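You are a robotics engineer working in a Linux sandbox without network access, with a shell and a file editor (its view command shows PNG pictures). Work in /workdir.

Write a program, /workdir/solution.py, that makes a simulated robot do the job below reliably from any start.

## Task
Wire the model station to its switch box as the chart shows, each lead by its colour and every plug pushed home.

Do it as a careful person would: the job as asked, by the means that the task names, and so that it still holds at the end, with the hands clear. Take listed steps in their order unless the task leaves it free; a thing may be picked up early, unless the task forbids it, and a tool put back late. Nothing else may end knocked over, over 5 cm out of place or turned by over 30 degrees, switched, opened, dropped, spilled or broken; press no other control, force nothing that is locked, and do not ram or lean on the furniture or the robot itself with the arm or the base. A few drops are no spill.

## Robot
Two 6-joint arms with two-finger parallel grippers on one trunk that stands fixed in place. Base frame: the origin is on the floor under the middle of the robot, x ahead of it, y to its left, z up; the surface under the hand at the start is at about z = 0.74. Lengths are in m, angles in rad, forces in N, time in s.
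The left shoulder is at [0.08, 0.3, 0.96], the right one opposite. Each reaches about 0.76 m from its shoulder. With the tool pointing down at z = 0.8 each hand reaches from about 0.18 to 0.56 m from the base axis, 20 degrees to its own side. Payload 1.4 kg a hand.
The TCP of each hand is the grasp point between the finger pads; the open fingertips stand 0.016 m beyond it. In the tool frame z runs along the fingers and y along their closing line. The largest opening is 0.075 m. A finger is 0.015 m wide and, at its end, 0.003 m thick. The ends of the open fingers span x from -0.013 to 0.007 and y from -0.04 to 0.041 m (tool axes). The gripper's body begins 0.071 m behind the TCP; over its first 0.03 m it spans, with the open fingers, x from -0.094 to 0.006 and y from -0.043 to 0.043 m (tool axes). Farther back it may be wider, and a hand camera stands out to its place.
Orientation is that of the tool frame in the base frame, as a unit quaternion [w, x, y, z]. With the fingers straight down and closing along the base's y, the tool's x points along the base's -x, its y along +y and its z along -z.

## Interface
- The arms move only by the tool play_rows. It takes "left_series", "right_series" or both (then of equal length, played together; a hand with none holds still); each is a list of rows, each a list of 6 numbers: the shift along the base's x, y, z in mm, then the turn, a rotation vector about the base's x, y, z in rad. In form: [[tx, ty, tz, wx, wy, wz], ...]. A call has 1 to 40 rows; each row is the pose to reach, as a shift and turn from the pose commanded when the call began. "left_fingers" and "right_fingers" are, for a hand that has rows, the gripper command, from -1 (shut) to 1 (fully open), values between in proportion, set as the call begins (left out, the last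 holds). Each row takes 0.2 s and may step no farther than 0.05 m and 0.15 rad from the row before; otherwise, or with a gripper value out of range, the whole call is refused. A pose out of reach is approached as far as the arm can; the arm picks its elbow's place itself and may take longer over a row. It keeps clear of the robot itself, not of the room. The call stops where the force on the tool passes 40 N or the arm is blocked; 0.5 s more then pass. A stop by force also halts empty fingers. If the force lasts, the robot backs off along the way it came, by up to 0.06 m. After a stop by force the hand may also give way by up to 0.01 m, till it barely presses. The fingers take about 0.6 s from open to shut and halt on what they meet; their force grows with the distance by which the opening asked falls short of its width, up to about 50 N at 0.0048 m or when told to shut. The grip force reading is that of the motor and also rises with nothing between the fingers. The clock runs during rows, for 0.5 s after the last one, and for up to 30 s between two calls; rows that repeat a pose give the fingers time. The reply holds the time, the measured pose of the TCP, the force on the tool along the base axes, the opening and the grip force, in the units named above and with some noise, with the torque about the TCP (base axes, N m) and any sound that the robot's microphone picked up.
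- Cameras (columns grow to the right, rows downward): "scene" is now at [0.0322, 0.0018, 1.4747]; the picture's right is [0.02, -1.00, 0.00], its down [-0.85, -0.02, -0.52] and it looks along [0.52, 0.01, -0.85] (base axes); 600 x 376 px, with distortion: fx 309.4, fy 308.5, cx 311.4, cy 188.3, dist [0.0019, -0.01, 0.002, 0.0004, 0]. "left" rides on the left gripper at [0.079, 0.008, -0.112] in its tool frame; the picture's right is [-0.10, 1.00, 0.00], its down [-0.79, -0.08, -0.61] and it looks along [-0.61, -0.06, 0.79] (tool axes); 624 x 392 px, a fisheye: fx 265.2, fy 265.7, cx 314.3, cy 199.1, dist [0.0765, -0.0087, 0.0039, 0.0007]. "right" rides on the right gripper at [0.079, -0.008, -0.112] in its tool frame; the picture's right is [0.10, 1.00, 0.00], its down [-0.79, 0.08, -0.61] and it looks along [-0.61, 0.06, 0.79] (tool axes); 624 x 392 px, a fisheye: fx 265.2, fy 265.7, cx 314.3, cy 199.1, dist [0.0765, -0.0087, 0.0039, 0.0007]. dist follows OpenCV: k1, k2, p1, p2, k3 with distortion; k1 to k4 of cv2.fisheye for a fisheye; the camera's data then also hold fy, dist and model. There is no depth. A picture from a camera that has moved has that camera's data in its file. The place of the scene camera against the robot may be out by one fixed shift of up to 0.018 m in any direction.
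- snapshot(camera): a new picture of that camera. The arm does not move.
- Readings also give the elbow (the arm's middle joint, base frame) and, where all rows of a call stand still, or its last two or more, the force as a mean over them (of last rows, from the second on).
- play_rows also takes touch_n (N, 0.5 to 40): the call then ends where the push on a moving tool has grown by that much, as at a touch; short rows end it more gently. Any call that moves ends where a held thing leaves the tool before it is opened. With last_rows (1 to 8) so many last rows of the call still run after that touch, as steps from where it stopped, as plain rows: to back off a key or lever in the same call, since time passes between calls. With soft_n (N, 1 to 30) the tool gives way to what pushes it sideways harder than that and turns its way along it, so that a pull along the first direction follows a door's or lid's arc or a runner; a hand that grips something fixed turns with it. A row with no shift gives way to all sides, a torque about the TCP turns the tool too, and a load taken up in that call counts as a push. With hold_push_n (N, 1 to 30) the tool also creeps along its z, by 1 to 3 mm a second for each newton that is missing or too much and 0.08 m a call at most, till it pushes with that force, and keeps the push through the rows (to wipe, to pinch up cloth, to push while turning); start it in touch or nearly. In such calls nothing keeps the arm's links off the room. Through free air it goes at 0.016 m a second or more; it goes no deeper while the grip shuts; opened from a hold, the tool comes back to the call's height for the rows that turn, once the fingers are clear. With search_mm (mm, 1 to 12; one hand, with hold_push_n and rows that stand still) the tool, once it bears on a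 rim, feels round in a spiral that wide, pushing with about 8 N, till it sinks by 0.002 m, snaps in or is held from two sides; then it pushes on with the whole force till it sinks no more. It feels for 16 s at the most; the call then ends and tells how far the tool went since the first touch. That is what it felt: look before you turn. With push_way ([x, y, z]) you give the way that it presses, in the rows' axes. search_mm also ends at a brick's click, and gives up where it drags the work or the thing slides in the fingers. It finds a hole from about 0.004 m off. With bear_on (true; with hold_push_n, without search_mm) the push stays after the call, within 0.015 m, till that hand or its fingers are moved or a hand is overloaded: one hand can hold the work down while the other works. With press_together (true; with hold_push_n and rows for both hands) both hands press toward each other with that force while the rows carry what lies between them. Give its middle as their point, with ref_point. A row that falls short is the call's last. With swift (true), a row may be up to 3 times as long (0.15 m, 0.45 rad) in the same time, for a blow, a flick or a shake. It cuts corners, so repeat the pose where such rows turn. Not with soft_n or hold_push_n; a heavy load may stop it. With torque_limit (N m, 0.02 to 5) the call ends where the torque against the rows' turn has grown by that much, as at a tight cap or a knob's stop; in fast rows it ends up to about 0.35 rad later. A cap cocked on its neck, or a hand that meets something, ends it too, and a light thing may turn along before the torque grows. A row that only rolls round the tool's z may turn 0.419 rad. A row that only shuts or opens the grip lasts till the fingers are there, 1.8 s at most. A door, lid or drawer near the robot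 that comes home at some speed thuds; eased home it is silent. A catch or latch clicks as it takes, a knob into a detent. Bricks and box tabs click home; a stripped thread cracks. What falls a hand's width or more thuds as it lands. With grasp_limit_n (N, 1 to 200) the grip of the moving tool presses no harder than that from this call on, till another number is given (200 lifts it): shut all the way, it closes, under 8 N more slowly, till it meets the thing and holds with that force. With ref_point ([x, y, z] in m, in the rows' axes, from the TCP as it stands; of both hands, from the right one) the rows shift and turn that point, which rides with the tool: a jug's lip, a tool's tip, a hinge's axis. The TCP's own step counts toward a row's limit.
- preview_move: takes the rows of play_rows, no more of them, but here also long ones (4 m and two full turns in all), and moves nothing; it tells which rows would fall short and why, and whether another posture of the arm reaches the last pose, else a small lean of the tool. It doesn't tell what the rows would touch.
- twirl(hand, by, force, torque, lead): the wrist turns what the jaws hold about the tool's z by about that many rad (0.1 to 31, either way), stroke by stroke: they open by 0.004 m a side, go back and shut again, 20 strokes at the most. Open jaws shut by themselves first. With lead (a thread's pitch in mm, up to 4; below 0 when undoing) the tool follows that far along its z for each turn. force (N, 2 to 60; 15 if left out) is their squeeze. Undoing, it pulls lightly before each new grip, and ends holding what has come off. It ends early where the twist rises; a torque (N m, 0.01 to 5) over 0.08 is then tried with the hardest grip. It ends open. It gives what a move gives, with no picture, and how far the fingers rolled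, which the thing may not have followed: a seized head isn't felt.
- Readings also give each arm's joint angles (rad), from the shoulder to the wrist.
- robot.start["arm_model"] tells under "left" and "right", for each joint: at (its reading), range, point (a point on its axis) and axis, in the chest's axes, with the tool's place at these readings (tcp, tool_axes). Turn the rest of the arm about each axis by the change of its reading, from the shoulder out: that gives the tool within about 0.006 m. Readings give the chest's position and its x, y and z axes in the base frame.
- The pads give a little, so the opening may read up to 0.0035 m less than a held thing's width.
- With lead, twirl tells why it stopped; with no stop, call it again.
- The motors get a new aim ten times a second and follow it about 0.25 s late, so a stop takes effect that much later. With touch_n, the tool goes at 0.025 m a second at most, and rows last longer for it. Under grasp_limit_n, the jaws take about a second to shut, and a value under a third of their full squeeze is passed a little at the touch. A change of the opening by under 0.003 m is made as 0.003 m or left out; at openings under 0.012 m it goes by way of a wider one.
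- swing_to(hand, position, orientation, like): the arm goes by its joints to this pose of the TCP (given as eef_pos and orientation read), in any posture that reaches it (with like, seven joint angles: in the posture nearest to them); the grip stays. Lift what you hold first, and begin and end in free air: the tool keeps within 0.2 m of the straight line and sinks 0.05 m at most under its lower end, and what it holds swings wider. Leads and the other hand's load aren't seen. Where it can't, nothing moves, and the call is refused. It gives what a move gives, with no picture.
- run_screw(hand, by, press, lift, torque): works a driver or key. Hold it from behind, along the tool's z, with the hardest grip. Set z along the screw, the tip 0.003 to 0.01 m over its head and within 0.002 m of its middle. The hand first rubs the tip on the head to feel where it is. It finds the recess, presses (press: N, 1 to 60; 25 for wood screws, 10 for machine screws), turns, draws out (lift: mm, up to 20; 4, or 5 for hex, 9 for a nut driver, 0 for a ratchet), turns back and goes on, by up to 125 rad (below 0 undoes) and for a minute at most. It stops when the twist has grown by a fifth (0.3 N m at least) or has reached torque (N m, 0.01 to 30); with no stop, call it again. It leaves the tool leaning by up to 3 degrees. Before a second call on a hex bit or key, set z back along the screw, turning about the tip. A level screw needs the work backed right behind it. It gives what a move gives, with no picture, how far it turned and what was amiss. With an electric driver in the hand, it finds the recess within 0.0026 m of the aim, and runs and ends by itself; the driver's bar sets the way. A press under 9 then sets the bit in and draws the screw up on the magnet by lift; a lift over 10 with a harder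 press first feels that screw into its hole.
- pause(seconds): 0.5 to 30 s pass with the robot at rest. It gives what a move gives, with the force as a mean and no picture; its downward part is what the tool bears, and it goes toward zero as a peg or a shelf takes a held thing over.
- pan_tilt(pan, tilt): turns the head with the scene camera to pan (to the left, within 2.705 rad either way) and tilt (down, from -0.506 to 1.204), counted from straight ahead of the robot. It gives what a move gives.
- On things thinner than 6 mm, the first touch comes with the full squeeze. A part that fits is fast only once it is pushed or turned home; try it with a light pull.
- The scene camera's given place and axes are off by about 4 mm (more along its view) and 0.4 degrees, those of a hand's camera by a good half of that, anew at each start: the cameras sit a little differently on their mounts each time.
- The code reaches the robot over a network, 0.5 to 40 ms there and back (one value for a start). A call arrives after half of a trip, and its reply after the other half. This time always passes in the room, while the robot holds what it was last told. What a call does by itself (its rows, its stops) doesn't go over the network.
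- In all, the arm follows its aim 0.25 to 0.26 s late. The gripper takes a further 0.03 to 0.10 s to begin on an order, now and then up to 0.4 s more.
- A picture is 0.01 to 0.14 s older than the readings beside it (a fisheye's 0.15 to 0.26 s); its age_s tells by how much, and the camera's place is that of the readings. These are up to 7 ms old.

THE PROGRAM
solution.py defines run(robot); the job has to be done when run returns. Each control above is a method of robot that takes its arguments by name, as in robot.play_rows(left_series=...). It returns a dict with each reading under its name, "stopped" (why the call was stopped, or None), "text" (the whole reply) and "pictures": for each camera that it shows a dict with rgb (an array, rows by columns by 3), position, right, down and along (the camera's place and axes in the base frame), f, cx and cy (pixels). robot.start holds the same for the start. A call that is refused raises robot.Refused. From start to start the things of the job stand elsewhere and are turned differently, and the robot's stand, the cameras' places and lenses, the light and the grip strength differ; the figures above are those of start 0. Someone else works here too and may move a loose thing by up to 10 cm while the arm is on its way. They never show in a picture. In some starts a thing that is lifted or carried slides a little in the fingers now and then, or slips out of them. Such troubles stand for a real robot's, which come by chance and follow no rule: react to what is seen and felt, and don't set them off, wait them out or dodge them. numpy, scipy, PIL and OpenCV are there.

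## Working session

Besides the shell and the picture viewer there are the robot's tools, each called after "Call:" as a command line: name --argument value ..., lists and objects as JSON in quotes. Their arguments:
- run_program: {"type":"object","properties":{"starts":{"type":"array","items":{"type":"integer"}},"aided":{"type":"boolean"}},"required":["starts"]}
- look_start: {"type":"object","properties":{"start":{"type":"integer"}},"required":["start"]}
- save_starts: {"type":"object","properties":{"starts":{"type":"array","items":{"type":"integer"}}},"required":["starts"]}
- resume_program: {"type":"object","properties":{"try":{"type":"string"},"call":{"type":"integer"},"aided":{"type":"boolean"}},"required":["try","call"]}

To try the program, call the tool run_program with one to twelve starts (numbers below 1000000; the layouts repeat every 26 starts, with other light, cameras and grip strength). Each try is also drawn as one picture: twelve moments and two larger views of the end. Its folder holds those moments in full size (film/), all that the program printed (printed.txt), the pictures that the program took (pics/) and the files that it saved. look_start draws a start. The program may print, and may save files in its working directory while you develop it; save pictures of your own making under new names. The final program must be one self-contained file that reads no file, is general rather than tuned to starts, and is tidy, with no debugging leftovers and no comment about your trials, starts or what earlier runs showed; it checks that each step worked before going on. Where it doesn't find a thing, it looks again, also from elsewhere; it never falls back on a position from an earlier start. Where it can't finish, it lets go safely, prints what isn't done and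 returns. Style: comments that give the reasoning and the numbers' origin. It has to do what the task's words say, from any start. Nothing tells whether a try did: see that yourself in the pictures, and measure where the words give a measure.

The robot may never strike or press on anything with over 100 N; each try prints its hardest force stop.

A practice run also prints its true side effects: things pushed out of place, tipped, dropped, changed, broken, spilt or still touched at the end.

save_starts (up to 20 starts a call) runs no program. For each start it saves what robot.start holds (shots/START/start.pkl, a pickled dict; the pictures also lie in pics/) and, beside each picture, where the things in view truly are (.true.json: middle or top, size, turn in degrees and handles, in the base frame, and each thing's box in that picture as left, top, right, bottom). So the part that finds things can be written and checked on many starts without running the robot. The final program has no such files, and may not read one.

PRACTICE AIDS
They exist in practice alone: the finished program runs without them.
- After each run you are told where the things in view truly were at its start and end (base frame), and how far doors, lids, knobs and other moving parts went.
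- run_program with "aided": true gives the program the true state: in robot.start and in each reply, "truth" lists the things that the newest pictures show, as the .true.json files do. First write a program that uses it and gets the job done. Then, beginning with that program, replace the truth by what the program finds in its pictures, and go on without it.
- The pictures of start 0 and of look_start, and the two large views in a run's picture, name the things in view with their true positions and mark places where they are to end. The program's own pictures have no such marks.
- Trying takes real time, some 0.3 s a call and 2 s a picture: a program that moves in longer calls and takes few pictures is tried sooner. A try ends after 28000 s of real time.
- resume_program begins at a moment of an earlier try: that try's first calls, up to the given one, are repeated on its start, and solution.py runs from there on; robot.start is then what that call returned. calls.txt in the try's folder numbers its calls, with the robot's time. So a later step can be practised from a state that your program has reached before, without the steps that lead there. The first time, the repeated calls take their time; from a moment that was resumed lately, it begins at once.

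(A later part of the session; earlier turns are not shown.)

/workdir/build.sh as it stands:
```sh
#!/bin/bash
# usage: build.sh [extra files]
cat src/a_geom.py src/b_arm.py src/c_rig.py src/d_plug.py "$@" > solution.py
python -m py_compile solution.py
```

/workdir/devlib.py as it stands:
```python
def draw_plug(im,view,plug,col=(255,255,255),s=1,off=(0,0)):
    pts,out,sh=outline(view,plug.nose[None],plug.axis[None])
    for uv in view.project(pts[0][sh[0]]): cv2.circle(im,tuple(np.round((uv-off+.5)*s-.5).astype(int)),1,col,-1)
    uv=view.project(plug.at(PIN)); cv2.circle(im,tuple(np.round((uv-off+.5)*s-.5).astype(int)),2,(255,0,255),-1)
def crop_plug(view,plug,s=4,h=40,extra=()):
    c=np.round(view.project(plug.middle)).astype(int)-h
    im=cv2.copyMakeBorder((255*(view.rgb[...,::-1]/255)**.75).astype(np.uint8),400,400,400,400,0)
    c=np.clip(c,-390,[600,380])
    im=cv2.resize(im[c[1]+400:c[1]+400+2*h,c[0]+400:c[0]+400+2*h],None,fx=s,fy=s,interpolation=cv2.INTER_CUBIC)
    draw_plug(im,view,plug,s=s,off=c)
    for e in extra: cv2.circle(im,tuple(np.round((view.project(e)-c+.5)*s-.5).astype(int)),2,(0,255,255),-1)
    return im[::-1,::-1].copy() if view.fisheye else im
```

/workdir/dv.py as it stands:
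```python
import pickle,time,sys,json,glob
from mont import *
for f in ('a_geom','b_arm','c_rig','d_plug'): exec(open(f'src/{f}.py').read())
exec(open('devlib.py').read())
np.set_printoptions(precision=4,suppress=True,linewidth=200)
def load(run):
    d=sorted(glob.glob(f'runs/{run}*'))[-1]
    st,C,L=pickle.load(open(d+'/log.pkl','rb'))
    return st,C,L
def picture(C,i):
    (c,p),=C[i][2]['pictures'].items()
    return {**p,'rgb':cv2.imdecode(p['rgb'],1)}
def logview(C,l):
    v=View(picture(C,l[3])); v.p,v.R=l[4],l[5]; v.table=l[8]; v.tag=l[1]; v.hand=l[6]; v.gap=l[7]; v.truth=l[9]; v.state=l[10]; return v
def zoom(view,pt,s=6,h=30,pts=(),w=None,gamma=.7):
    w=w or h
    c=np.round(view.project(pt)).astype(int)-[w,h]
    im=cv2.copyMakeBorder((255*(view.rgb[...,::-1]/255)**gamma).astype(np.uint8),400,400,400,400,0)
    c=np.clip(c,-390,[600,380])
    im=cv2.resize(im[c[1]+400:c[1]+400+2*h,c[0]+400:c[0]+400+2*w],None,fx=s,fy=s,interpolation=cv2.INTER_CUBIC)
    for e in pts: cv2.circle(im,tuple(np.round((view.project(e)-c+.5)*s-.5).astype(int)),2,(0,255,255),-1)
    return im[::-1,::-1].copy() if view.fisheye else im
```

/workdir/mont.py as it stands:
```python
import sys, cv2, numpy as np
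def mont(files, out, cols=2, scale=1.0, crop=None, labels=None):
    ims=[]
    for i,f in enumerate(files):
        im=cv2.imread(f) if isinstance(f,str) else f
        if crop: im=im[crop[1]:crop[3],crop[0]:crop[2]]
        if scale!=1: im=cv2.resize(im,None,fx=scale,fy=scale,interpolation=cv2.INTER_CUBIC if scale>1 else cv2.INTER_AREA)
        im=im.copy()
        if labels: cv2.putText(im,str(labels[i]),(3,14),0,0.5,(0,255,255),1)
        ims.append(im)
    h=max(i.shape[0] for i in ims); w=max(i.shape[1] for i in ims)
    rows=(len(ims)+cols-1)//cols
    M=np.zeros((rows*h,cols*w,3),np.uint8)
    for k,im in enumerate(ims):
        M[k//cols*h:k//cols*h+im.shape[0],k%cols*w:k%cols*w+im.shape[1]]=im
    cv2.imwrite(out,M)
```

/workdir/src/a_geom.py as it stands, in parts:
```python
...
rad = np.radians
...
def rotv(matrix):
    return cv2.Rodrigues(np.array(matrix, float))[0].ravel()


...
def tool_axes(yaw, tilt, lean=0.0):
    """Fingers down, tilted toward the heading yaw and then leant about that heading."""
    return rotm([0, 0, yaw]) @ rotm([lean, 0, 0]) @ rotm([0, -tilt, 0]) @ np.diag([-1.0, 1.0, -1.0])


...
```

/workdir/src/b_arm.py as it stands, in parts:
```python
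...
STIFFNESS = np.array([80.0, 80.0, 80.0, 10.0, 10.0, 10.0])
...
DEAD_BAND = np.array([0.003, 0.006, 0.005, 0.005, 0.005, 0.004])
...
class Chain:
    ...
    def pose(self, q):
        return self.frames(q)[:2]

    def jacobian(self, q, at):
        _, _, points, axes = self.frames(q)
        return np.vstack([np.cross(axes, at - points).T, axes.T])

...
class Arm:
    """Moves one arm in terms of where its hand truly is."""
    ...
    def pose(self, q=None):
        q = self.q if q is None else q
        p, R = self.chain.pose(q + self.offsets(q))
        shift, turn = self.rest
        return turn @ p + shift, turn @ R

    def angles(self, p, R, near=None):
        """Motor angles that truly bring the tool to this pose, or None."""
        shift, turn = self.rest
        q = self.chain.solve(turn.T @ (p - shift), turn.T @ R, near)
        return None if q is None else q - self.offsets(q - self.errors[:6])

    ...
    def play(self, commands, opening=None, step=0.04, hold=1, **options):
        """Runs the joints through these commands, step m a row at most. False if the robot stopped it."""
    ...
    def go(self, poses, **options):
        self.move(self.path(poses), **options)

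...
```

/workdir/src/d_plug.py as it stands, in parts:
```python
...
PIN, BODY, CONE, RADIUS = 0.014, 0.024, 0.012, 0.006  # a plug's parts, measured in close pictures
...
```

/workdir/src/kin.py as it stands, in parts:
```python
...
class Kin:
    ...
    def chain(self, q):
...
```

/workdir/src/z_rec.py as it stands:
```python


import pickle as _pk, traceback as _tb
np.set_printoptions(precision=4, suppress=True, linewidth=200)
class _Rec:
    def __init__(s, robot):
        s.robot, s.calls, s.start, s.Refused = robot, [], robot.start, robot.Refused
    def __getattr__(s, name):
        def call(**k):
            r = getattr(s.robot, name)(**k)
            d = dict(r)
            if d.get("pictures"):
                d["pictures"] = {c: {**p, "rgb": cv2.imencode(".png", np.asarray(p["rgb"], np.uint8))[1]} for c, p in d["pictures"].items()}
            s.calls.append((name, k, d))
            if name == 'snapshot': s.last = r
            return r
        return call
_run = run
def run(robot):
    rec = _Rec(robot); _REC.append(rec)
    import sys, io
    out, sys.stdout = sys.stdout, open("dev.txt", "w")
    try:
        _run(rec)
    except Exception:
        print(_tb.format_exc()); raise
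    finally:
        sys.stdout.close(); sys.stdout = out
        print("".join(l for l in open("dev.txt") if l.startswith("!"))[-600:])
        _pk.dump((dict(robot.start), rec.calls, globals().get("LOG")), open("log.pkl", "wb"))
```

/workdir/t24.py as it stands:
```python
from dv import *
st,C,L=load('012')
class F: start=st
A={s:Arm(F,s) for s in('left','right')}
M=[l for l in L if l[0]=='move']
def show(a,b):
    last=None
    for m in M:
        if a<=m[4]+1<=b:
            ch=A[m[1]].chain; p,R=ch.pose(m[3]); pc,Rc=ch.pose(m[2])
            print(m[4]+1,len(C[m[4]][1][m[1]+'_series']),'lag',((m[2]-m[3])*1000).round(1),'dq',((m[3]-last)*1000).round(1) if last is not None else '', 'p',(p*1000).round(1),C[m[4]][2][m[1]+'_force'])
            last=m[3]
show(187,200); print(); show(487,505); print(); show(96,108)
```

View /workdir/runs/012_start4/film.png

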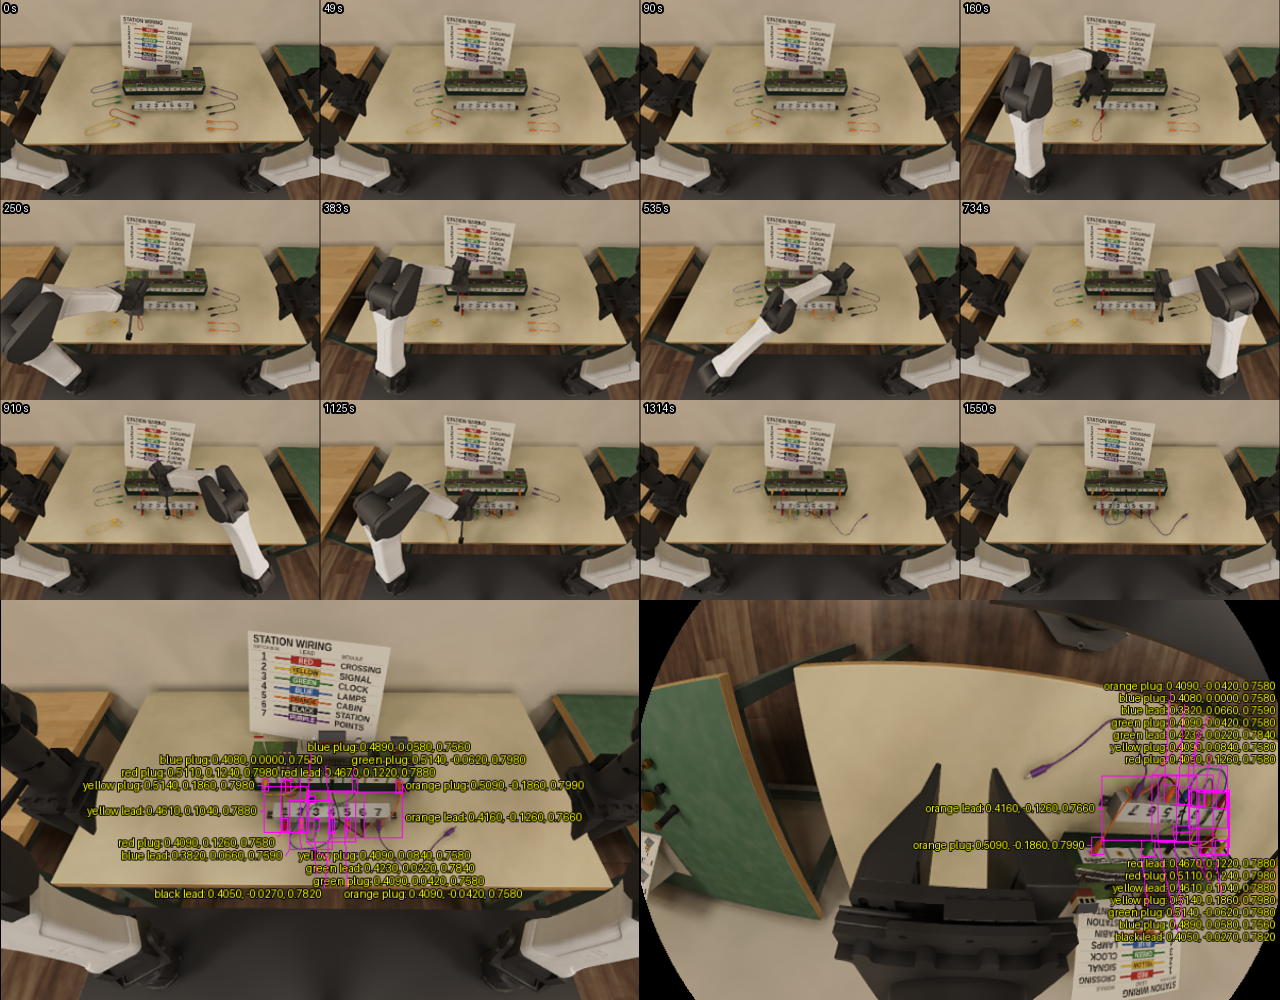

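```bash
cd /workdir; cat > src/exp6.py <<'EOF'


def run(robot):
    rng = np.random.default_rng(0)
    arm = Arm(robot, "left")
    R = tool_axes(0, TILT0 := rad(35))
    for base in (np.array([0.40, 0.10, 0.90]), np.array([0.52, -0.03, 0.95])):
        arm.go([(base, R)], opening=0.01, hold=2)
        for mode in ("int", "int", "db", "db", "db"):
            p = base + rng.normal(size=3) * 0.003
            arm.go([(p - [0.008, 0, 0], R)], hold=1)
            print(mode)
            way = np.zeros(6)
            for d in (-4, -4, -4, -3, -2, -1, 0, 1):
                goal = arm.angles(p + [d / 1000, 0, 0], R, arm.q)
                e = goal - arm.q
                lag = arm.command - arm.q
                q0 = arm.q.copy()
                cmd = arm.command + e
                if mode == "db":
                    new = np.where(np.abs(e) > 0.0006, np.sign(e), way)
                    cmd = cmd + np.where(new != way, new * DEAD_BAND * np.where(way == 0, 0.5, 1.0), 0)
                    way = new
                arm.play([cmd], hold=1)
                print(d, "e", (e * 1000).round(1), "dq", ((arm.q - q0) * 1000).round(1), "lag", ((arm.command - arm.q) * 1000).round(1), "err", ((arm.pose()[0] - p - [d / 1000, 0, 0]) * 1000).round(1))
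EOF
./build.sh src/exp6.py src/y_dev0.py 2>/dev/null; cat > src/y_dev0.py <<'EOF'

LOG = []
_REC = []
def TRACE(arm, q):
    LOG.append(("move", arm.side, q.copy(), arm.q.copy(), len(arm.robot.calls) - 1))
EOF
./build.sh src/exp6.py src/y_dev0.py src/z_rec.py; python t24.py | cut -c1-200 | head -40
```

```text
187 8 lag [ 0.3 -6.8  5.5 -7.2  3.8  1. ] dq  p [488.6 143.8 800.9] [0.6, 0.2, -1.1]
188 4 lag [ 2.3  4.3  0.1 -1.3  7.5  1.6] dq [ 35.7   1.7 -21.6  14.9  13.5  29.3] p [487.5 127.5 805.4] [-1.6, 1.6, 0.6]
190 7 lag [-2.5  6.5 -6.7  3.   1.2 -1. ] dq [ -2.3  21.6 -32.7  12.    2.5  -2.8] p [493.5 126.4 804.4] [-2.7, 0.9, 1.7]
191 7 lag [-1.8  8.9 -9.3  6.8 -1.1 -1.6] dq [ 1.1 -2.6  3.8 -2.1  3.   0.2] p [493.  126.6 804.7] [-2.3, 0.4, 0.7]
192 7 lag [-5.1  6.6 -8.1  1.8 -5.  -3. ] dq [ 3.9  4.8 -3.8  8.8  1.5  0.7] p [491.2 125.7 803. ] [-1.3, 1.4, -1.1]
193 7 lag [-4.7  7.1 -7.1  5.  -4.6 -0.3] dq [-3.6 -2.9  0.2 -8.2 -4.2 -3.9] p [493.6 125.8 804.8] [-2.6, 1.0, -0.3]
194 10 lag [ -11.6   -5.1  -22.2 -110.2   31.8    0.5] dq [ -7.8  14.8 -24.4  19.8  -7.6  -2.3] p [496.5 127.2 803.5] [-6.0, 1.0, 0.0]
195 8 lag [ 3.3 -6.4 -1.7  2.7  3.3  3.7] dq [  6.2 -17.4  48.6 -24.8   3.3   6.2] p [486.9 128.8 799.3] [1.7, 0.1, -0.1]
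196 7 lag [-3.8  6.4 -5.6 -0.1 -3.8 -2.6] dq [  0.9   0.5 -26.5  18.5   3.9   0.9] p [492.  126.6 805.3] [-1.9, 0.6, -0.8]
197 7 lag [-2.9  4.3 -5.1 -0.5 -2.7 -0.5] dq [ 0.1  1.3  1.  -4.6 -0.3 -4.3] p [492.4 126.5 804.8] [-2.6, 0.3, -0.2]
198 7 lag [-2.9  6.1 -8.2  5.  -3.5 -2.2] dq [ 0.9 -3.9  3.6 -5.9  1.9  3.7] p [492.9 126.  806. ] [-2.2, 0.4, 0.5]
199 7 lag [ -3.5   7.5 -10.4   4.6  -0.   -4.2] dq [ 0.6  0.4 -0.9  5.8 -4.3  0.4] p [491.6 125.5 805.5] [-1.5, -0.1, 0.7]
200 10 lag [ -10.7   -4.5  -20.8 -101.5   30.5   -2.4] dq [ -8.4  15.6 -32.2   7.1   1.2  -8. ] p [500.2 126.4 807.4] [-4.6, 0.2, 0.1]

487 4 lag [ 1.9  6.  -4.  -2.1  5.9  4.8] dq  p [486.3  -5.5 808.9] [2.3, 1.4, -1.1]
489 7 lag [-1.5  4.8 -1.1 -5.9  2.7 -0.2] dq [ -3.9  31.5 -45.8  15.4   1.7  -4.1] p [492.7  -3.7 805.9] [1.5, 1.4, 0.1]
490 7 lag [-3.2  4.9 -3.6 -4.6 -2.8 -4. ] dq [ 2.1 -7.2 10.1 -5.4  6.9  6.4] p [492.  -4. 807.] [-4.1, -2.5, 0.1]
491 7 lag [-4.7  6.   0.2 -7.4 -4.8 -5.7] dq [-0.3 -0.9 -6.3  4.1 -3.5 -2. ] p [492.7  -3.  809. ] [-3.3, -0.3, 0.7]
492 7 lag [-1.6  5.  -3.4 -1.6  0.2 -6.7] dq [-4.6  2.   7.3 -8.7 -7.1 -0.8] p [492.9  -4.4 806.2] [-2.6, -1.8, -0.5]
493 10 lag [ -19.3   -7.5   -9.1 -106.1   49.1    1.6] dq [ -2.8  15.9 -37.6  21.5   3.1 -11.8] p [497.7  -3.8 808.2] [-5.8, -0.1, 0.1]
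494 7 lag [ 6.  -7.1 -5.7  2.3  2.6  5.9] dq [  5.8 -23.2  70.4 -32.6   2.9   5.4] p [487.   -8.4 800.9] [2.2, 1.5, -0.8]
495 7 lag [-1.6  7.9 -7.4 -1.   2.4 -2.1] dq [  0.    1.  -34.5  21.   -3.1   0.8] p [491.6  -4.2 809.3] [-8.5, -5.2, 0.3]
496 7 lag [ 1.5  3.6 -0.5 -6.4  4.9  3.1] dq [ -3.1   7.2 -11.    6.   -0.3  -0.6] p [493.3  -4.9 808.6] [-7.1, -3.7, -0.1]
497 7 lag [ -4.    9.7 -12.9   5.3  -2.4  -3. ] dq [  8.6 -10.4  19.2 -17.2   9.9  11.3] p [491.2  -2.4 809.4] [-2.2, -1.3, 0.5]
498 7 lag [-2.7  8.9 -6.3 -2.6 -6.1 -6.5] dq [ -6.8   7.  -18.9  19.6  -3.7  -2.7] p [493.2  -4.7 810.2] [-2.3, -2.2, 0.5]
499 10 lag [-20.1  -7.1 -18.4 -97.3  42.6   0.1] dq [ -5.   19.6 -21.2  -2.   -5.3 -12.6] p [497.6  -4.1 806.7] [-4.4, 0.9, 0.7]
500 7 lag [ 2.6 -5.9  1.7 -7.1  2.4  2.4] dq [  8.5 -24.2  53.7 -14.4  -3.5   7.4] p [486.6  -5.8 803.6] [-0.5, -0.4, 0.0]
501 7 lag [-1.   9.4 -8.  -0.2  2.4 -3.3] dq [ -3.9   8.1 -19.8  -3.2  -3.2  -1.4] p [492.2  -3.5 805.6] [-1.6, -1.0, 0.2]
502 7 lag [-0.5  1.3  3.7 -9.1  1.4 -4.4] dq [  1.2   8.5 -13.3  11.3   9.4   4.2] p [493.   -3.9 804.8] [-2.3, -2.1, 0.2]
503 7 lag [-3.   7.8 -7.2 -1.8 -6.5 -5.8] dq [  3.1 -14.5  22.6 -16.1   6.9   0.3] p [491.7  -4.3 806.5] [-7.2, -4.5, 0.7]
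504 7 lag [  0.4  10.1 -12.    4.4   2.    1.4] dq [ -5.9   4.2  -6.1   1.1 -16.3  -8.6] p [492.8  -4.3 805.8] [-2.2, -0.3, 0.1]
505 10 lag [ -17.    -4.4  -11.7 -108.2   48.8    1.6] dq [ -2.8  21.  -45.   29.8   8.6   4.5] p [497.8  -4.  807. ] [-7.6, -2.4, 0.3]

97 6 lag [ 3.4 23.1  4.4 27.4  7.   7.4] dq  p [376.1 133.1 752.9] [-1.0, 0.7, 4.2]
98 5 lag [ -0.2 -25.  -10.2 -22.9  22.6  -3.2] dq [  0.4 -88.5  -9.5 156.6 -22.5   3.4] p [361.8 136.  770.6] [0.0, -1.6, -4.8]
100 12 lag [ -24.4   18.8  -20.4 -227.4  115.1   -6. ] dq [ -24.7  161.5 -462.2  535.8  193.8  443.5] p [406.6 138.1 792.2] [-12.4, -1.4, 9.4]
102 7 lag [ -41.4   31.1  -27.2 -288.4  121.4  -16.7] dq [ -3.1  38.3 -70.9  83.2  -4.8  -1. ] p [407.8 138.  792.4] [-17.2, -1.2, 11.6]
103 7 lag [ -55.3   43.6  -36.9 -333.3  177.8  -29.4] dq [-16.7  12.5 -20.6  21.8 -30.6  -6.2] p [408.9 139.2 792. ] [-21.0, -2.9, 13.2]
104 7 lag [ -56.2   42.3  -41.9 -330.   177.5  -27. ] dq [  0.9   1.3   2.2  -3.3   0.3 -15.2] p [408.6 139.7 791.1] [-20.4, -2.8, 13.0]
105 7 lag [ -57.    39.4  -42.8 -327.2  175.3  -27.1] dq [ 0.8  2.9  0.9 -2.9  2.2  2.6] p [408.5 139.7 789.9] [-20.9, -3.2, 13.6]
```

Call:
run_program --starts '[4]'

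```text
start 4: the program crashed; ended at 70 s after 72 calls; force stops 0; side effects: none; picture: runs/013_start4/film.png
truly, at the start (base frame, m): red lead middle [0.398, 0.241, 0.743]; red plug middle [0.344, 0.166, 0.746], turned 150.0 degrees; red plug middle [0.381, 0.15, 0.746], turned -15.0 degrees; yellow lead middle [0.319, 0.346, 0.743]; yellow plug middle [0.338, 0.255, 0.746], turned 29.0 degrees; yellow plug middle [0.373, 0.272, 0.746], turned -162.0 degrees; green lead middle [0.48, 0.351, 0.743]; green plug middle [0.475, 0.259, 0.746], turned -177.0 degrees; green plug middle [0.515, 0.266, 0.746], turned -176.0 degrees; blue lead middle [0.578, 0.381, 0.743]; blue plug middle [0.589, 0.289, 0.746], turned 23.0 degrees; blue plug middle [0.626, 0.302, 0.746], turned 47.0 degrees; orange lead middle [0.329, -0.325, 0.743]; orange plug middle [0.309, -0.235, 0.746], turned 7.0 degrees; orange plug middle [0.349, -0.235, 0.746], turned 7.0 degrees; black lead middle [0.435, -0.339, 0.743]
truly, at the end (base frame, m): red lead middle [0.398, 0.241, 0.743]; red plug middle [0.344, 0.166, 0.746], turned 150.0 degrees; red plug middle [0.381, 0.15, 0.746], turned -15.0 degrees; yellow lead middle [0.319, 0.346, 0.743]; yellow plug middle [0.338, 0.255, 0.746], turned 29.0 degrees; yellow plug middle [0.373, 0.272, 0.746], turned -162.0 degrees; green lead middle [0.48, 0.351, 0.743]; green plug middle [0.475, 0.259, 0.746], turned -177.0 degrees; green plug middle [0.515, 0.266, 0.746], turned -176.0 degrees; blue lead middle [0.578, 0.381, 0.743]; blue plug middle [0.626, 0.302, 0.746], turned 47.0 degrees; orange lead middle [0.329, -0.325, 0.743]; orange plug middle [0.309, -0.235, 0.746], turned 7.0 degrees; orange plug middle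 [0.349, -0.235, 0.746], turned 7.0 degrees; black lead middle [0.435, -0.339, 0.743]; black plug middle [0.395, -0.256, 0.746], turned -172.0 degrees

Traceback (most recent call last):
  File "solution.py", line 894, in run
    _run(rec)
    ~~~~^^^^^
  File "solution.py", line 856, in run
    e = goal - arm.q
        ~~~~~^~~~~~~
TypeError: unsupported operand type(s) for -: 'NoneType' and 'float'
```

```bash
cd /workdir; head -48 runs/013_start4/dev.txt | cut -c1-170
```

```text
int
-4 e [-6.3  9.2 -9.8 -4.9  1.5 -6.5] dq [-3.3  0.4 -1.  -3.2  1.4 -0.2] lag [-2.3  6.9 -5.4 -6.3  5.1 -6.4] err [-2.8  0.3  0.4]
-4 e [-3.   8.8 -8.8 -1.6  0.1 -6.3] dq [  0.1  10.9 -10.   -2.5   6.1  -6.2] lag [-5.4  4.8 -4.2 -5.4 -0.9 -6.6] err [ 0.2 -0.4 -0.1]
-4 e [-3.  -2.1  1.2  0.9 -6.  -0.2] dq [-1.7  0.8 -4.1  2.1 -2.   0.8] lag [-6.7  1.9  1.1 -6.6 -4.9 -7.5] err [ 1.  -0.6  0.6]
-3 e [-3.1 -0.1  2.  -1.2 -4.9 -2.5] dq [-2.2  1.9 -0.9  0.3  2.2 -2.5] lag [ -7.6  -0.2   3.9  -8.1 -11.9  -7.4] err [0.7 0.5 0.2]
-2 e [-2.6  0.7 -0.5 -1.5 -7.9 -1.5] dq [ -5.   -1.3   4.  -10.  -11.8  -7.2] lag [-5.2  1.8 -0.6  0.4 -8.  -1.7] err [ 0.6  0.2 -0.1]
-1 e [ 0.7  4.8 -7.9  8.5  3.1  4.1] dq [-0.9  2.1 -2.4  4.7 -1.6 -1.7] lag [-3.7  4.4 -6.2  4.2 -3.3  4.1] err [-0.7  0.6 -0.6]
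0 e [-0.1  5.3 -8.7  3.7  3.9  4.3] dq [  1.3   8.1 -10.7   1.6   3.5   6.4] lag [-5.   1.6 -4.2  6.3 -2.9  1.9] err [ 0.4 -1.1 -0.3]
1 e [-3.1  0.1 -1.6  2.3 -0.5 -3.7] dq [-2.4 -0.8  1.5 -1.4 -1.2 -2.2] lag [-5.7  2.4 -7.3 10.  -2.2  0.4] err [-0.3 -0.3 -0.4]
int
-4 e [-2.4  3.6 -9.3  1.8  0.2 -4. ] dq [ 0.2  0.7 -2.8  3.1  1.7 -0. ] lag [ 2.  -4.5 -2.7  0.6  2.3 -1.6] err [-2.2  0.5 -1. ]
-4 e [-2.6  2.9 -6.5 -1.4 -1.5 -4. ] dq [ -1.8   0.4 -11.3   3.9  -2.5  -4.5] lag [ 1.2 -2.   2.1 -4.7  3.3 -1.1] err [ 0.1 -0.6  2. ]
-4 e [-0.8  2.6  4.7 -5.2  1.   0.6] dq [-1.1 -0.6  1.2 -5.5 -0.2 -1.9] lag [ 1.5  1.1  5.5 -4.4  4.5  1.4] err [ 1.  -0.7  2.3]
-3 e [-1.4  5.9  0.1  0.3  0.4  0.9] dq [ 2.   6.3  2.2 -2.8  1.8  0.5] lag [-1.9  0.7  3.3 -1.4  3.1  1.8] err [-0.6 -0.9 -0.5]
-2 e [-5.1  2.3 -5.5  3.  -2.3 -1.2] dq [-4.9  1.2  1.7 -2.5 -0.6 -2.5] lag [-2.1  1.8 -3.9  4.1  1.4  3.1] err [-0.8  0.8 -1.3]
-1 e [ -2.    3.8 -10.4   5.5  -2.5  -0.2] dq [-0.9  2.3 -8.4  2.4 -0.8 -1.3] lag [-3.2  3.3 -6.   7.1 -0.2  4.2] err [-0.  -0.1  0.2]
0 e [-2.7  4.3 -5.6  3.2 -2.5 -0.5] dq [ -1.9  10.6 -13.8  11.4   0.7   5.8] lag [-4.1 -3.   2.2 -1.1 -3.5 -2. ] err [ 0.4 -0.3 -0.3]
1 e [-2.6 -3.7  4.9 -8.2 -4.1 -7.7] dq [-2.9 -0.2  0.  -1.  -5.7 -1.5] lag [-3.8 -6.4  7.1 -8.3 -1.9 -8.2] err [-0.4 -0.2 -0.4]
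db
-4 e [-7.   2.3 -8.9 -1.  -1.6 -4.7] dq [-4.5  2.4 -5.   2.6 -0.1 -2.4] lag [-4.2 -5.9 -1.9 -7.  -2.  -2.8] err [-2.1  0.5 -1.5]
-4 e [-2.5 -0.1 -3.9 -3.5 -1.4 -2.3] dq [-2.6  0.5 -1.  -9.5 -0.  -2.4] lag [-4.1 -6.5 -4.7 -1.1 -3.4 -2.7] err [ 0.4  0.1 -0.6]
-4 e [ 0.1 -0.5 -3.   6.  -1.4  0.1] dq [-2.7  0.5 -4.2  7.7 -6.2 -0.3] lag [-1.2 -7.4 -3.5  2.2  1.4 -2.4] err [ 0.1  0.4 -0.2]
-3 e [ 1.2  1.7 -2.  -1.6  4.  -1.2] dq [ 3.2 -1.9  1.5 -5.2  7.4  0.1] lag [-0.2 -3.9 -7.1  0.8  3.  -3.7] err [-0.3 -0.1  0.6]
-2 e [-3.7  6.5 -7.1  3.7 -4.2 -2.9] dq [ -3.2   1.8 -14.2  10.8  -2.7  -0.6] lag [-3.7  0.9 -0.  -1.3 -3.5 -6. ] err [ 0.7 -0.6  3.5]
-1 e [-2.2  7.5  3.6 -7.  -2.3 -3.8] dq [ -4.9   3.8   8.1 -14.5  -8.4  -9.3] lag [-1.   4.6  0.4  1.2  2.6 -0.6] err [0.4 0.1 0.5]
0 e [ 1.1  6.6 -8.   7.6  5.3  4. ] dq [  2.9   8.2 -10.6  16.5   6.8   7.7] lag [ 0.1  3.1 -1.9 -2.7  6.1 -0.3] err [-1.3  0.2 -0.4]
1 e [-3.5  1.1 -0.6 -8.9 -2.4 -5.3] dq [ -2.6   3.1  -3.2 -11.6  -2.8  -6. ] lag [-3.8  1.   0.6 -5.   1.4 -3.6] err [ 0.8 -1.   0.3]
db
-4 e [ -4.4   2.6 -10.2  10.    1.2  -0.9] dq [-1.9  3.7 -8.3 19.8  6.4  1.3] lag [-1.2 -6.2 -1.7  3.1  2.1  1.4] err [-2.4  1.6 -1.6]
-4 e [-2.4 -0.9 -1.9 -9.8 -5.2 -2.2] dq [ 0.3 -3.2 -5.4 -8.5 -2.   1.8] lag [-3.9 -9.9  1.8 -3.3 -6.1 -2.5] err [ 0.4 -1.1  1.9]
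-4 e [-2.7  2.4  3.3 -1.3 -3.1 -3.9] dq [-3.7 -0.1  5.3 -2.6 -8.4 -7.2] lag [-2.9 -1.4  4.8 -2.  -0.8  0.7] err [-0.4 -0.1  0.3]
-3 e [-0.7  5.2 -5.2  1.2  4.4  1.6] dq [-3.9  2.9 -4.4  1.5  0.2  4.5] lag [ 0.3  0.9 -1.1  2.7  8.4  1.9] err [0.1 0.5 0.4]
-2 e [ 1.4  5.  -4.2 -0.3  3.4 -4.5] dq [ 3.6  6.6 -4.9  0.5  3.5 -3.2] lag [ 1.  -0.7 -0.3  1.9  8.2 -3.4] err [-0.5 -0.7 -0.4]
-1 e [-4.   1.2 -2.6 -0.9 -1.  -2.9] dq [-2.4  2.1 -4.8 -4.6  0.9 -1.9] lag [-3.5 -1.6  1.8  0.5  1.3 -4.4] err [ 1.  -1.1  0.7]
0 e [-3.3  1.9 -1.2  3.6 -2.8 -2.6] dq [-3.9  0.1  1.7  5.2 -1.4 -6.4] lag [-2.9  0.2 -1.1  3.9 -0.1 -0.5] err [-0.7  1.3 -0.3]
1 e [-1.1  4.4 -6.  -1.6 -2.2  2.3] dq [-1.1  6.1 -8.   0.8 -1.7  7.6] lag [-3.  -1.6  1.  -3.5 -0.7 -1.9] err [-0.  -0.1 -0.2]
db
-4 e [-5.3 -2.  -8.3 -3.4  0.3 -6.7] dq [ -0.6  -5.7 -10.5  -6.9   4.6  -4.2] lag [ -4.2 -12.2   4.3  -1.9  -0.5  -4.6] err [ 0.8 -2.   2.5]
-4 e [-4.6  3.7  2.1  3.5 -4.3 -2.5] dq [-4.9  0.8  4.5  8.9 -2.6 -1.5] lag [-3.9 -3.3  6.9 -2.3 -4.8 -5.6] err [-1.3  1.4 -0. ]
-4 e [ 0.3  2.8 -2.2 -5.5 -1.8 -1. ] dq [-1.1  2.2 -3.1 -7.8 -4.8 -1.4] lag [-2.6 -2.7  2.8 -5.  -1.8 -5.2] err [ 0.6 -0.4  0.6]
-3 e [-0.4  3.4 -2.5  2.3  2.1 -1.3] dq [-1.1  0.7  0.6  0.1  2.1 -3.6] lag [-1.8  0.  -0.3  2.2  3.2 -2.9] err [-0.2  0.6  0.2]
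-2 e [-1.   5.5 -6.4  2.1 -0.9  0.7] dq [ 2.   2.8 -1.5  0.4  2.7  1.6] lag [-4.8  2.7 -5.2  3.9 -5.3  0.2] err [-1.2  0.1 -0.3]
-1 e [-4.8  5.4 -8.2  1.7 -4.4 -2.5] dq [-4.8  5.4 -5.8 -1.1 -2.5 -4.4] lag [-4.7  2.7 -7.7  6.7 -7.2 -1.9] err [ 0.   0.5 -0.5]
0 e [-1.7  2.6 -5.6  2.8 -2.8  0.3] dq [ -6.6   3.  -10.9   6.4 -11.1   0.5] lag [ 0.1  2.3 -2.4  3.2  1.  -2.1] err [ 0.9 -0.   1. ]
1 e [ 3.1  2.5  1.8 -3.6  7.4 -1.8] dq [ 3.7  4.8 -1.3 -1.6  6.7 -2. ] lag [ 2.5 -0.   5.7 -3.9  6.8 -1.9] err [ 0.1 -0.5 -0. ]
int
-4 e [ -0.9  13.6 -58.8  23.2   6.7   2.6] dq [ -0.8  -0.7 -64.1  18.8   9.3   4.1] lag [ 4.  -1.1  1.   4.1  6.4  5.9] err [ 1.6 -0.9 10. ]
-4 e [-0.1 14.2  5.4  4.4 -2.6 -1.5] dq [ 0.1 20.3 -9.2 11.8  0.9  2.4] lag [ 3.9 -7.2 15.5 -3.3  2.9  2. ] err [ 0.7 -0.1  1. ]
```

```bash
cd /workdir; cut -c1-200 runs/012_start4/dev.txt | grep -v " spot " | sed -n '150,330p' | grep -E "grip|plug|touch|nose|poke|push|home|STOP|!" | cut -c1-150 | head -130
```

```text
517 poke (-0.0016 0) [-2.5 -2.4 0.8] [7.4 -2.1 1.6] 2.566 [2.8 5.3 -0.3] 
518 push 8 [12.8 -2.6 1.7] [-10.7 -2.0 0.0] 
519 push 11 [14.6 -2.8 1.6] [-13.8 -1.1 0.5] 
520 push 14 [15.5 -2.9 2.0] [-15.5 -1.7 1.2] 
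521 push 17 [16.3 -3.3 2.2] [-16.3 0.4 1.7] 
522 push 19.5 [17.4 -3.7 2.7] [-21.5 -1.0 0.6] 
523 push 22 [18.3 -3.4 2.7] [-20.7 0.5 0.9] 
525 home [9.5 0.7 0.6] 0.0108 
!black lead: the plug did not snap home 541.9 527
529 grip black 1 right [31.0 20.0 20.0] 3.704 0.04936
!black lead: the plug is not where it was 541.9 531
533 grip black 1 right [31.0 20.0 30.0] 4.737 0.08128
!black lead: the plug is not where it was 541.9 535
537 grip black 1 right [35.0 20.0 40.0] 5.784 0.09218
!black lead: the plug is not where it was 541.9 539
541 grip black 1 right [31.0 20.0 30.0] 4.737 0.06557
!black lead: the plug is not where it was 541.9 543
545 grip black 1 right [31.0 20.0 30.0] 4.737 0.06936
!black lead: the plug is not where it was 541.9 547
547 grip green 0 left [35.0 0.0 0.0] 0.2 0.09793
552 plug [0.4808 0.2598 0.7442] [0.1633 -0.9866 0.0028] 0.893 (([0.4750 0.2590 0.7460] 90) ([0.5150 0.2660 0.7460] 90))
564 touch [3.7 12.9 1.2] [-5.9 0.1 0.8]
565 nose [-0.0077 0.0000 0.0196] [-0.0064 0.0000 0.0185] 0.3119 True (([0.3950 0.0550 0.7580] 89) ([0.4620 0.2400 0.7460] 90))
573 poke (0 0) [-1.9 -1.1 0.1] [7.6 1.3 1.2] 2.04 [-4.5 -0.2 0.0] 
574 push 8 [12.3 1.7 1.7] [-9.1 1.7 -1.5] 
575 push 11 [16.2 2.1 1.9] [-11.7 0.9 0.9] 
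576 push 14 [18.9 2.1 2.1] [-15.8 0.5 -0.5] : snap
578 home [13.3 -0.3 0.9] 0.0108 (([0.4090 0.0420 0.7580] 89) ([0.4570 0.2350 0.7460] 90))
582 grip green 1 left [35.0 0.0 0.0] -0.3 0.003868
586 plug [0.4621 0.2357 0.7454] [0.7565 0.6539 0.0113] 0.9024 (([0.4090 0.0420 0.7580] 89) ([0.4570 0.2350 0.7460] 90))
598 touch [4.8 17.2 0.5] [-6.5 2.1 0.8]
599 nose [-0.0074 0.0000 0.0206] [-0.0061 0.0001 0.0191] 0.5802 True (([0.4090 0.0420 0.7580] 90) ([0.5000 -0.0460 0.7980] 89))
607 poke (0 0) [-2.0 0.1 -0.7] [7.2 2.4 1.1] 2.962 [-6.1 2.1 1.2] 
608 push 8 [12.5 3.2 1.2] [-10.7 3.8 1.4] 
609 push 11 [14.7 3.5 1.7] [-13.8 1.6 -0.2] 
610 push 14 [16.6 4.2 1.7] [-12.7 -2.3 1.7] 
611 push 17 [21.6 4.5 2.0] [-18.9 2.4 -0.8] : snap
613 home [14.0 -0.4 0.3] 0.0108 (([0.4090 0.0420 0.7580] 90) ([0.5140 -0.0620 0.7980] 89))
615 grip yellow 0 left [35.0 0.0 0.0] -0.3 0.1335
619 plug [0.3419 0.2582 0.7475] [0.4169 -0.9084 0.0310] 0.8523 (([0.3380 0.2550 0.7460] 90) ([0.3610 0.2710 0.7460] 90))
632 touch [0.7 15.2 -2.2] [-6.1 1.4 0.4]
633 nose [-0.0083 0.0000 0.0176] [-0.0080 0.0002 0.0206] 0.2454 True (([0.3950 0.0980 0.7530] 88) ([0.3730 0.2560 0.7460] 90))
641 poke (0 0) [-2.4 0.4 1.2] [6.0 1.9 1.1] 2.114 [-3.8 0.1 -0.7] 
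642 push 8 [11.4 1.9 1.0] [-8.6 0.0 0.1] 
643 push 11 [13.4 2.0 1.4] [-13.5 0.8 1.4] 
644 push 14 [14.7 2.0 1.9] [-14.5 0.6 0.8] 
645 push 17 [16.0 2.2 2.1] [-19.4 2.0 1.4] 
646 push 19.5 [16.5 2.5 2.4] [-21.5 1.8 -0.6] 
647 push 22 [19.6 2.6 2.6] [-21.0 1.0 -1.9] : snap
649 home [13.8 -0.3 -0.5] 0.0108 (([0.4090 0.0840 0.7580] 89) ([0.3730 0.2550 0.7460] 90))
653 grip yellow 1 left [35.0 0.0 0.0] -0.3 0.06087
657 plug [0.3751 0.2536 0.7471] [0.6838 0.7281 0.0476] 0.8513 (([0.4090 0.0840 0.7580] 89) ([0.3730 0.2550 0.7460] 90))
670 touch [1.6 -13.6 -1.0] [-6.8 -0.1 0.7]
671 nose [-0.0078 0.0000 0.0182] [-0.0077 -0.0002 0.0201] 0.52 True (([0.4090 0.0840 0.7580] 90) ([0.5000 0.1700 0.7950] 86))
678 poke (0 0) [-1.9 -0.0 0.3] [5.2 0.5 1.7] 2.484 [-6.8 0.3 0.3] 
679 push 8 [10.7 0.7 1.9] [-8.6 -0.7 0.3] 
680 push 11 [13.0 0.5 2.1] [-13.0 0.0 0.2] 
681 push 14 [14.0 0.9 2.3] [-18.8 0.8 3.1] 
682 push 17 [14.9 1.3 2.9] [-20.8 -0.2 -2.1] 
683 push 19.5 [15.9 1.4 3.1] [-19.9 -0.2 0.7] 
684 push 22 [20.4 1.5 3.6] [-22.2 -0.3 -1.5] : snap
686 home [13.9 -0.2 -0.0] 0.0108 (([0.4090 0.0840 0.7580] 90) ([0.5140 0.1860 0.7980] 90))
688 grip purple 0 right [35.0 0.0 0.0] 0.2 0.2574
693 plug [0.5455 -0.2817 0.7417] [0.3664 0.9303 -0.0187] 0.4378 
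705 touch [6.0 16.0 1.5] [-3.9 0.1 -0.8]
706 nose [-0.0062 0.0000 0.0214] [-0.0046 0.0002 0.0163] 0.3062 True 
714 poke (0 0) [-2.1 -0.3 -0.4] [5.5 0.7 1.0] 1.686 [-4.9 -0.9 -0.9] 
715 push 8 [9.8 1.0 1.3] [-7.8 -1.0 -1.2] 
716 push 11 [11.5 1.0 1.4] [-13.6 0.5 2.6] 
717 push 14 [12.4 1.3 1.7] [-17.1 -1.5 2.5] 
718 push 17 [13.5 1.0 2.0] [-20.4 -1.5 2.5] 
719 push 19.5 [14.2 1.1 2.3] [-21.7 0.1 2.8] 
720 push 22 [14.9 1.2 2.6] [-24.3 -1.4 2.6] 
722 home [9.2 0.2 -0.4] 0.0108 
!purple lead: the plug did not snap home 1224.9 724
726 grip purple 0 right [35.0 0.0 0.0] -0.3 0.5058
STOP 729 ['stopped in row 4 (right hand): the force on the tool passed its limit at 45 N (the readings are from after the stop); the commanded pose is
!purple lead: the arm was stopped 1224.9 729
!purple lead: the plug cannot be reached 1224.9 729
731 grip purple 0 right [35.0 0.0 0.0] -0.3 0.4913
STOP 734 ['stopped in row 4 (right hand): the force on the tool passed its limit at 56 N (the readings are from after the stop); the commanded pose is
!purple lead: the arm was stopped 1224.9 734
!purple lead: the plug cannot be reached 1224.9 734
736 grip purple 0 right [35.0 0.0 0.0] -0.3 0.5249
STOP 739 ['stopped in row 4 (right hand): the force on the tool passed its limit at 58 N (the readings are from after the stop); the commanded pose is
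!purple lead: the arm was stopped 1224.9 739
!purple lead: the plug cannot be reached 1224.9 739
739 grip blue 0 left [35.0 0.0 0.0] 0.2 0.247
744 plug [0.5939 0.2893 0.7435] [0.3177 -0.9482 -0.0020] 0.8933 (([0.5890 0.2890 0.7460] 90) ([0.6260 0.3020 0.7460] 90))
759 touch [5.4 14.7 2.3] [-5.8 0.7 0.7]
760 nose [-0.0075 0.0000 0.0199] [-0.0051 -0.0002 0.0178] 0.3351 True (([0.3950 0.0140 0.7590] 90) ([0.3440 0.1920 0.7460] 90))
765 poke (0 0) [-2.1 0.3 0.1] [7.7 1.3 1.3] 2.271 [-3.4 0.5 -0.7] 
766 push 8 [12.8 1.7 1.6] [-9.7 2.2 0.1] 
767 push 11 [17.3 2.3 1.9] [-10.4 0.8 -2.2] : snap
769 home [13.3 -0.6 0.5] 0.0108 (([0.4080 0.0000 0.7580] 90) ([0.3440 0.1920 0.7460] 90))
775 grip blue 1 left [35.0 0.0 0.0] -0.3 0.3829
779 plug [0.3500 0.1940 0.7430] [0.5686 0.8224 -0.0169] 0.7831 (([0.4080 0.0000 0.7580] 90) ([0.3440 0.1920 0.7460] 90))
793 touch [0.5 18.7 -2.9] [-7.2 1.5 -1.3]
794 nose [-0.0056 0.0000 0.0221] [-0.0073 0.0000 0.0231] 0.6221 True (([0.4080 0.0000 0.7580] 90) ([0.4940 0.0800 0.7970] 90))
802 poke (0 0) [-3.8 2.1 -0.7] [2.1 5.8 -2.1] 2.463 [-5.1 1.3 -0.1] 
808 poke (0 0.0016) [-4.0 0.5 1.0] [2.0 6.3 -1.3] 2.463 [-6.3 2.6 -1.0] 
814 poke (0 -0.0016) [-3.3 1.1 -1.6] [3.2 6.2 -4.7] 2.463 [-5.1 0.7 -0.4] 
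820 poke (0.0016 0) [-3.2 1.7 -0.4] [2.5 6.9 -2.6] 2.463 [-6.6 2.3 -1.0] 
826 poke (-0.0016 0) [-3.5 0.2 -0.4] [2.1 3.8 -1.9] 2.463 [-8.4 2.9 -0.5] 
832 poke (0 0.0032) [-3.3 0.7 2.1] [2.5 4.9 -0.5] 2.463 [-5.9 1.3 -1.4] 
838 poke (0 -0.0032) [-3.0 -0.2 -3.2] [2.8 5.4 -5.0] 2.463 [-6.4 2.1 -0.2] 
844 poke (0.0016 0.0018) [-2.8 2.2 0.2] [9.0 3.6 4.0] 2.463 [-5.3 0.7 -0.2] 
845 push 8 [10.3 4.3 4.4] [-12.5 0.9 1.2] 
846 push 11 [10.9 4.4 4.8] [-14.5 1.7 1.1] 
847 push 14 [11.9 4.7 4.9] [-21.0 4.4 0.1] 
848 push 17 [13.0 5.1 5.6] [-21.7 0.6 0.7] 
849 push 19.5 [13.5 5.2 5.8] [-23.6 1.6 1.4] 
850 push 22 [14.2 5.2 6.3] [-25.4 1.4 0.4] 
852 home [6.2 0.5 1.8] 0.0108 (([0.4080 0.0000 0.7580] 90) ([0.5000 0.0630 0.8030] 88))
!blue lead: the plug did not snap home 1515.6 854
860 grip blue 1 left [31.0 0.0 30.0] 1.96 0.7639
864 plug [0.4973 0.0639 0.7433] [0.8439 -0.5362 -0.0199] -0.01136 (([0.4080 0.0000 0.7580] 90) ([0.4890 0.0580 0.7560] 52))
!blue lead: the plug is not where it was 1528.2 864
864 grip blue 1 left [31.0 -10.0 30.0] 2.654 0.7845
868 plug [0.4934 0.0618 0.7498] [0.8747 -0.4846 -0.0037] -0.01155 (([0.4080 0.0000 0.7580] 90) ([0.4890 0.0580 0.7560] 52))
!blue lead: the plug is not where it was 1532.2 868
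868 grip blue 1 left [31.0 10.0 30.0] 2.654 0.7695
872 plug [0.4987 0.0628 0.7476] [0.8220 -0.5693 0.0120] -0.01757 (([0.4080 0.0000 0.7580] 90) ([0.4890 0.0580 0.7560] 52))
!blue lead: the plug is not where it was 1536.4 872
872 grip blue 1 left [35.0 -10.0 30.0] 2.254 0.7382
876 plug [0.4996 0.0587 0.7422] [0.9171 -0.3985 -0.0129] 0 (([0.4080 0.0000 0.7580] 90) ([0.4890 0.0580 0.7560] 52))
!blue lead: the plug is not where it was 1540.6 876
876 grip blue 1 left [31.0 -10.0 20.0] 1.621 0.7599
880 plug [0.4957 0.0629 0.7449] [0.8707 -0.4916 0.0132] 0.2779 (([0.4080 0.0000 0.7580] 90) ([0.4890 0.0580 0.7560] 52))
!blue lead: the plug is not where it was 1544.6 880
```

```bash
cd /workdir; cat > t26.py <<'EOF'
from dv import *
st,C,L=load('012')
class F: start=st
A={s:Arm(F,s) for s in('left','right')}
M={l[4]:l for l in L if l[0]=='move'}
V={l[3]:l for l in L if l[0]=='view'}
# camera pose under 5 N (touch) against model
H=[l for l in L if l[0]=='held']
for h in H:
    if h[1] in('touch','aim','home'):
        v=V[h[3]]; m=M[max(k for k in M if k<h[3])]
        a=A[v[2]]; st_=v[10]; a.errors=st_[6:24] if v[2]=='left' else st_[24:]
        a.q=m[3]; a.rest=(np.zeros(3),np.eye(3))
        p,R=a.pose(); p1,R1=v[6]
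        tau=STIFFNESS*(m[2]-m[3])
        tip=h[4]+PIN*h[5]
        if h[1]=='touch' and v[11]: print(h[3],h[1],v[2],h[2],'tau',tau.round(2),'turn',(1000*rotv(R1@R.T)).round(1),'tip',(1000*(p1+R1@tip-p-R@tip)).round(1),v[12])
# loaded vs relaxed at home
rows=[];ys=[]
for h in H:
    if h[1]=='home':
        v=V[h[3]]; ks=sorted(k for k in M if k<h[3]); m1,m0=M[ks[-1]],M[ks[-2]]
        if 'snap' not in C[ks[-2]][2]['text']: continue
        a=A[v[2]]; st_=v[10]; a.errors=st_[6:24] if v[2]=='left' else st_[24:]; a.rest=(np.zeros(3),np.eye(3))
        nose=h[4]+0.005*h[5]
        P=[ (lambda p,R:p+R@nose)(*a.pose(m[3])) for m in (m0,m1)]
        tau=STIFFNESS*((m0[2]-m0[3])-(m1[2]-m1[3]))
        J=a.chain.jacobian(m0[3],P[0])
        print(h[3],h[2],'tau',tau.round(2),'d',(1000*(P[0]-P[1])).round(1),'turn',(1000*rotv(a.pose(m0[3])[1]@a.pose(m1[3])[1].T)).round(1))
        rows.append(J[:3]*tau); ys.append(P[0]-P[1])
X=np.vstack(rows);y=np.concatenate(ys)
for B in (np.eye(6)[:,:5],np.array([[1,1,1,0,0,0],[0,0,0,1,1,1]]).T):
    c=np.linalg.lstsq(X@B,y,rcond=None)[0]; print(c,np.std(y-X@B@c)*1000)
EOF
python t26.py
```

```text
72 touch left red tau [-1.32  0.32 -1.75 -1.08  0.45 -0.01] turn [ 1.1  1.9 -6.6] tip [-1.7 -0.9 -0.2] (21, 21, 0.10755439167568222)
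106 touch left red tau [-5.05  2.26 -4.79 -4.65  2.23 -0.28] turn [-5.3  9.2 -9.8] tip [-6.  -1.8 -1.2] (18, 20, 0.19880340145905936)
185 touch left red tau [-0.94 -0.22 -2.29 -1.12  0.32 -0.01] turn [-1.4 -1.7 -7.9] tip [-1.1 -1.5 -0. ] (31, 34, 0.16454563234070774)
241 touch right orange tau [-1.48 -0.32 -2.34 -0.9   0.54  0.02] turn [-3.7  2.6  6.6] tip [-2.1 -0.2 -0.9] (22, 22, 0.17866704449272558)
282 touch left orange tau [-2.23 -0.6  -0.52 -0.75  0.61  0.03] turn [ 1.3  0.8 -8. ] tip [-3.5 -2.6 -0.9] (15, 18, 0.24228377062736506)
323 touch right orange tau [-0.73 -0.46 -1.86 -1.24  0.27 -0.01] turn [ 0.3 -0.3  5.3] tip [-1.7  1.2 -0.3] (26, 28, 0.23663991194641978)
414 touch right orange tau [-0.61 -0.31 -2.06 -1.21  0.31  0.02] turn [0.4 0.7 4.9] tip [-1.6  1.2 -0.4] (26, 29, 0.17173466968991802)
451 touch right black tau [-1.23 -0.39 -1.96 -1.08  0.49 -0.01] turn [-5.   5.1  5. ] tip [-1.8  0.6 -1.4] (18, 18, 0.21401804807043656)
484 touch right black tau [-1.36 -0.27 -1.21 -1.12  0.49  0.01] turn [-4.1  1.9  7. ] tip [-2.3  1.1 -0.8] (31, 32, 0.1318362181120637)
564 touch left green tau [-1.42 -0.44 -1.68 -0.89  0.5  -0.01] turn [ 2.7  1.6 -7.3] tip [-1.3 -1.1 -0.7] (19, 19, 0.14531191033080448)
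598 touch left green tau [-1.72 -0.3  -1.13 -0.84  0.48 -0.  ] turn [ 2.1 -1.  -8.5] tip [-2.7 -2.2 -0.8] (26, 27, 0.1466563843934128)
632 touch left yellow tau [-1.37 -0.95 -1.71 -1.01  0.43 -0.04] turn [ 2.3  2.7 -5.9] tip [-1.6 -1.4 -0.9] (14, 15, 0.28780074055657984)
670 touch left yellow tau [-0.64 -0.54 -2.24 -1.15  0.25  0.02] turn [-2.8 -0.6 -6.6] tip [-1.4 -2.1 -0.2] (22, 22, 0.16552167181580785)
705 touch right purple tau [-0.69 -0.65 -1.62 -0.92  0.41  0.  ] turn [-4.5  3.3  5.3] tip [-1.4  1.  -1.4] (12, 12, 0.3188670503566282)
759 touch left blue tau [-2.08 -0.53 -0.86 -0.86  0.4  -0.07] turn [ 3.9  3.1 -5.7] tip [-1.8 -1.5 -1.4] (14, 14, 0.2330715818251484)
793 touch left blue tau [-1.97 -1.41 -1.75 -1.38  0.28 -0.08] turn [ 1.2  0.2 -9.8] tip [-2.4 -1.9 -0.7] (22, 22, 0.16176436459384497)
81 red tau [-1.58 -2.17 -3.5  -2.11  0.79 -0.02] d [2.7 0.3 1.7] turn [ -2.9 -14.3   9.4]
260 orange tau [-3.37 -2.1  -4.92 -2.31  1.31 -0.05] d [ 4.2 -0.3  1.6] turn [  9.9 -24.1 -18.4]
463 black tau [-2.11 -2.02 -3.85 -1.94  0.96 -0.01] d [2.8 0.6 1. ] turn [  9.6 -16.2 -10. ]
577 green tau [-3.31 -2.11 -4.54 -2.25  1.31 -0.05] d [4.  0.6 1.5] turn [ -6.  -20.7  12.6]
612 green tau [-5.53 -2.25 -3.06 -2.87  1.7   0.01] d [5.8 2.3 1.7] turn [ -2.8 -17.    9.4]
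648 yellow tau [-4.26 -3.38 -7.59 -3.99  1.9   0.01] d [5.  1.4 2.7] turn [ -2.8 -22.7   9.4]
685 yellow tau [-2.22 -3.26 -8.14 -4.73  0.83 -0.02] d [6.2 1.4 3.5] turn [ -2.7 -30.7   9.3]
768 blue tau [-3.07 -1.45 -3.36 -1.64  1.08 -0.08] d [3.  1.  1.4] turn [ -4.8 -18.7  15.2]
[0.0013 0.0003 0.0001 0.0044 0.0043] 0.3992245187156486
[0.0008 0.0021] 1.012570380200318
```

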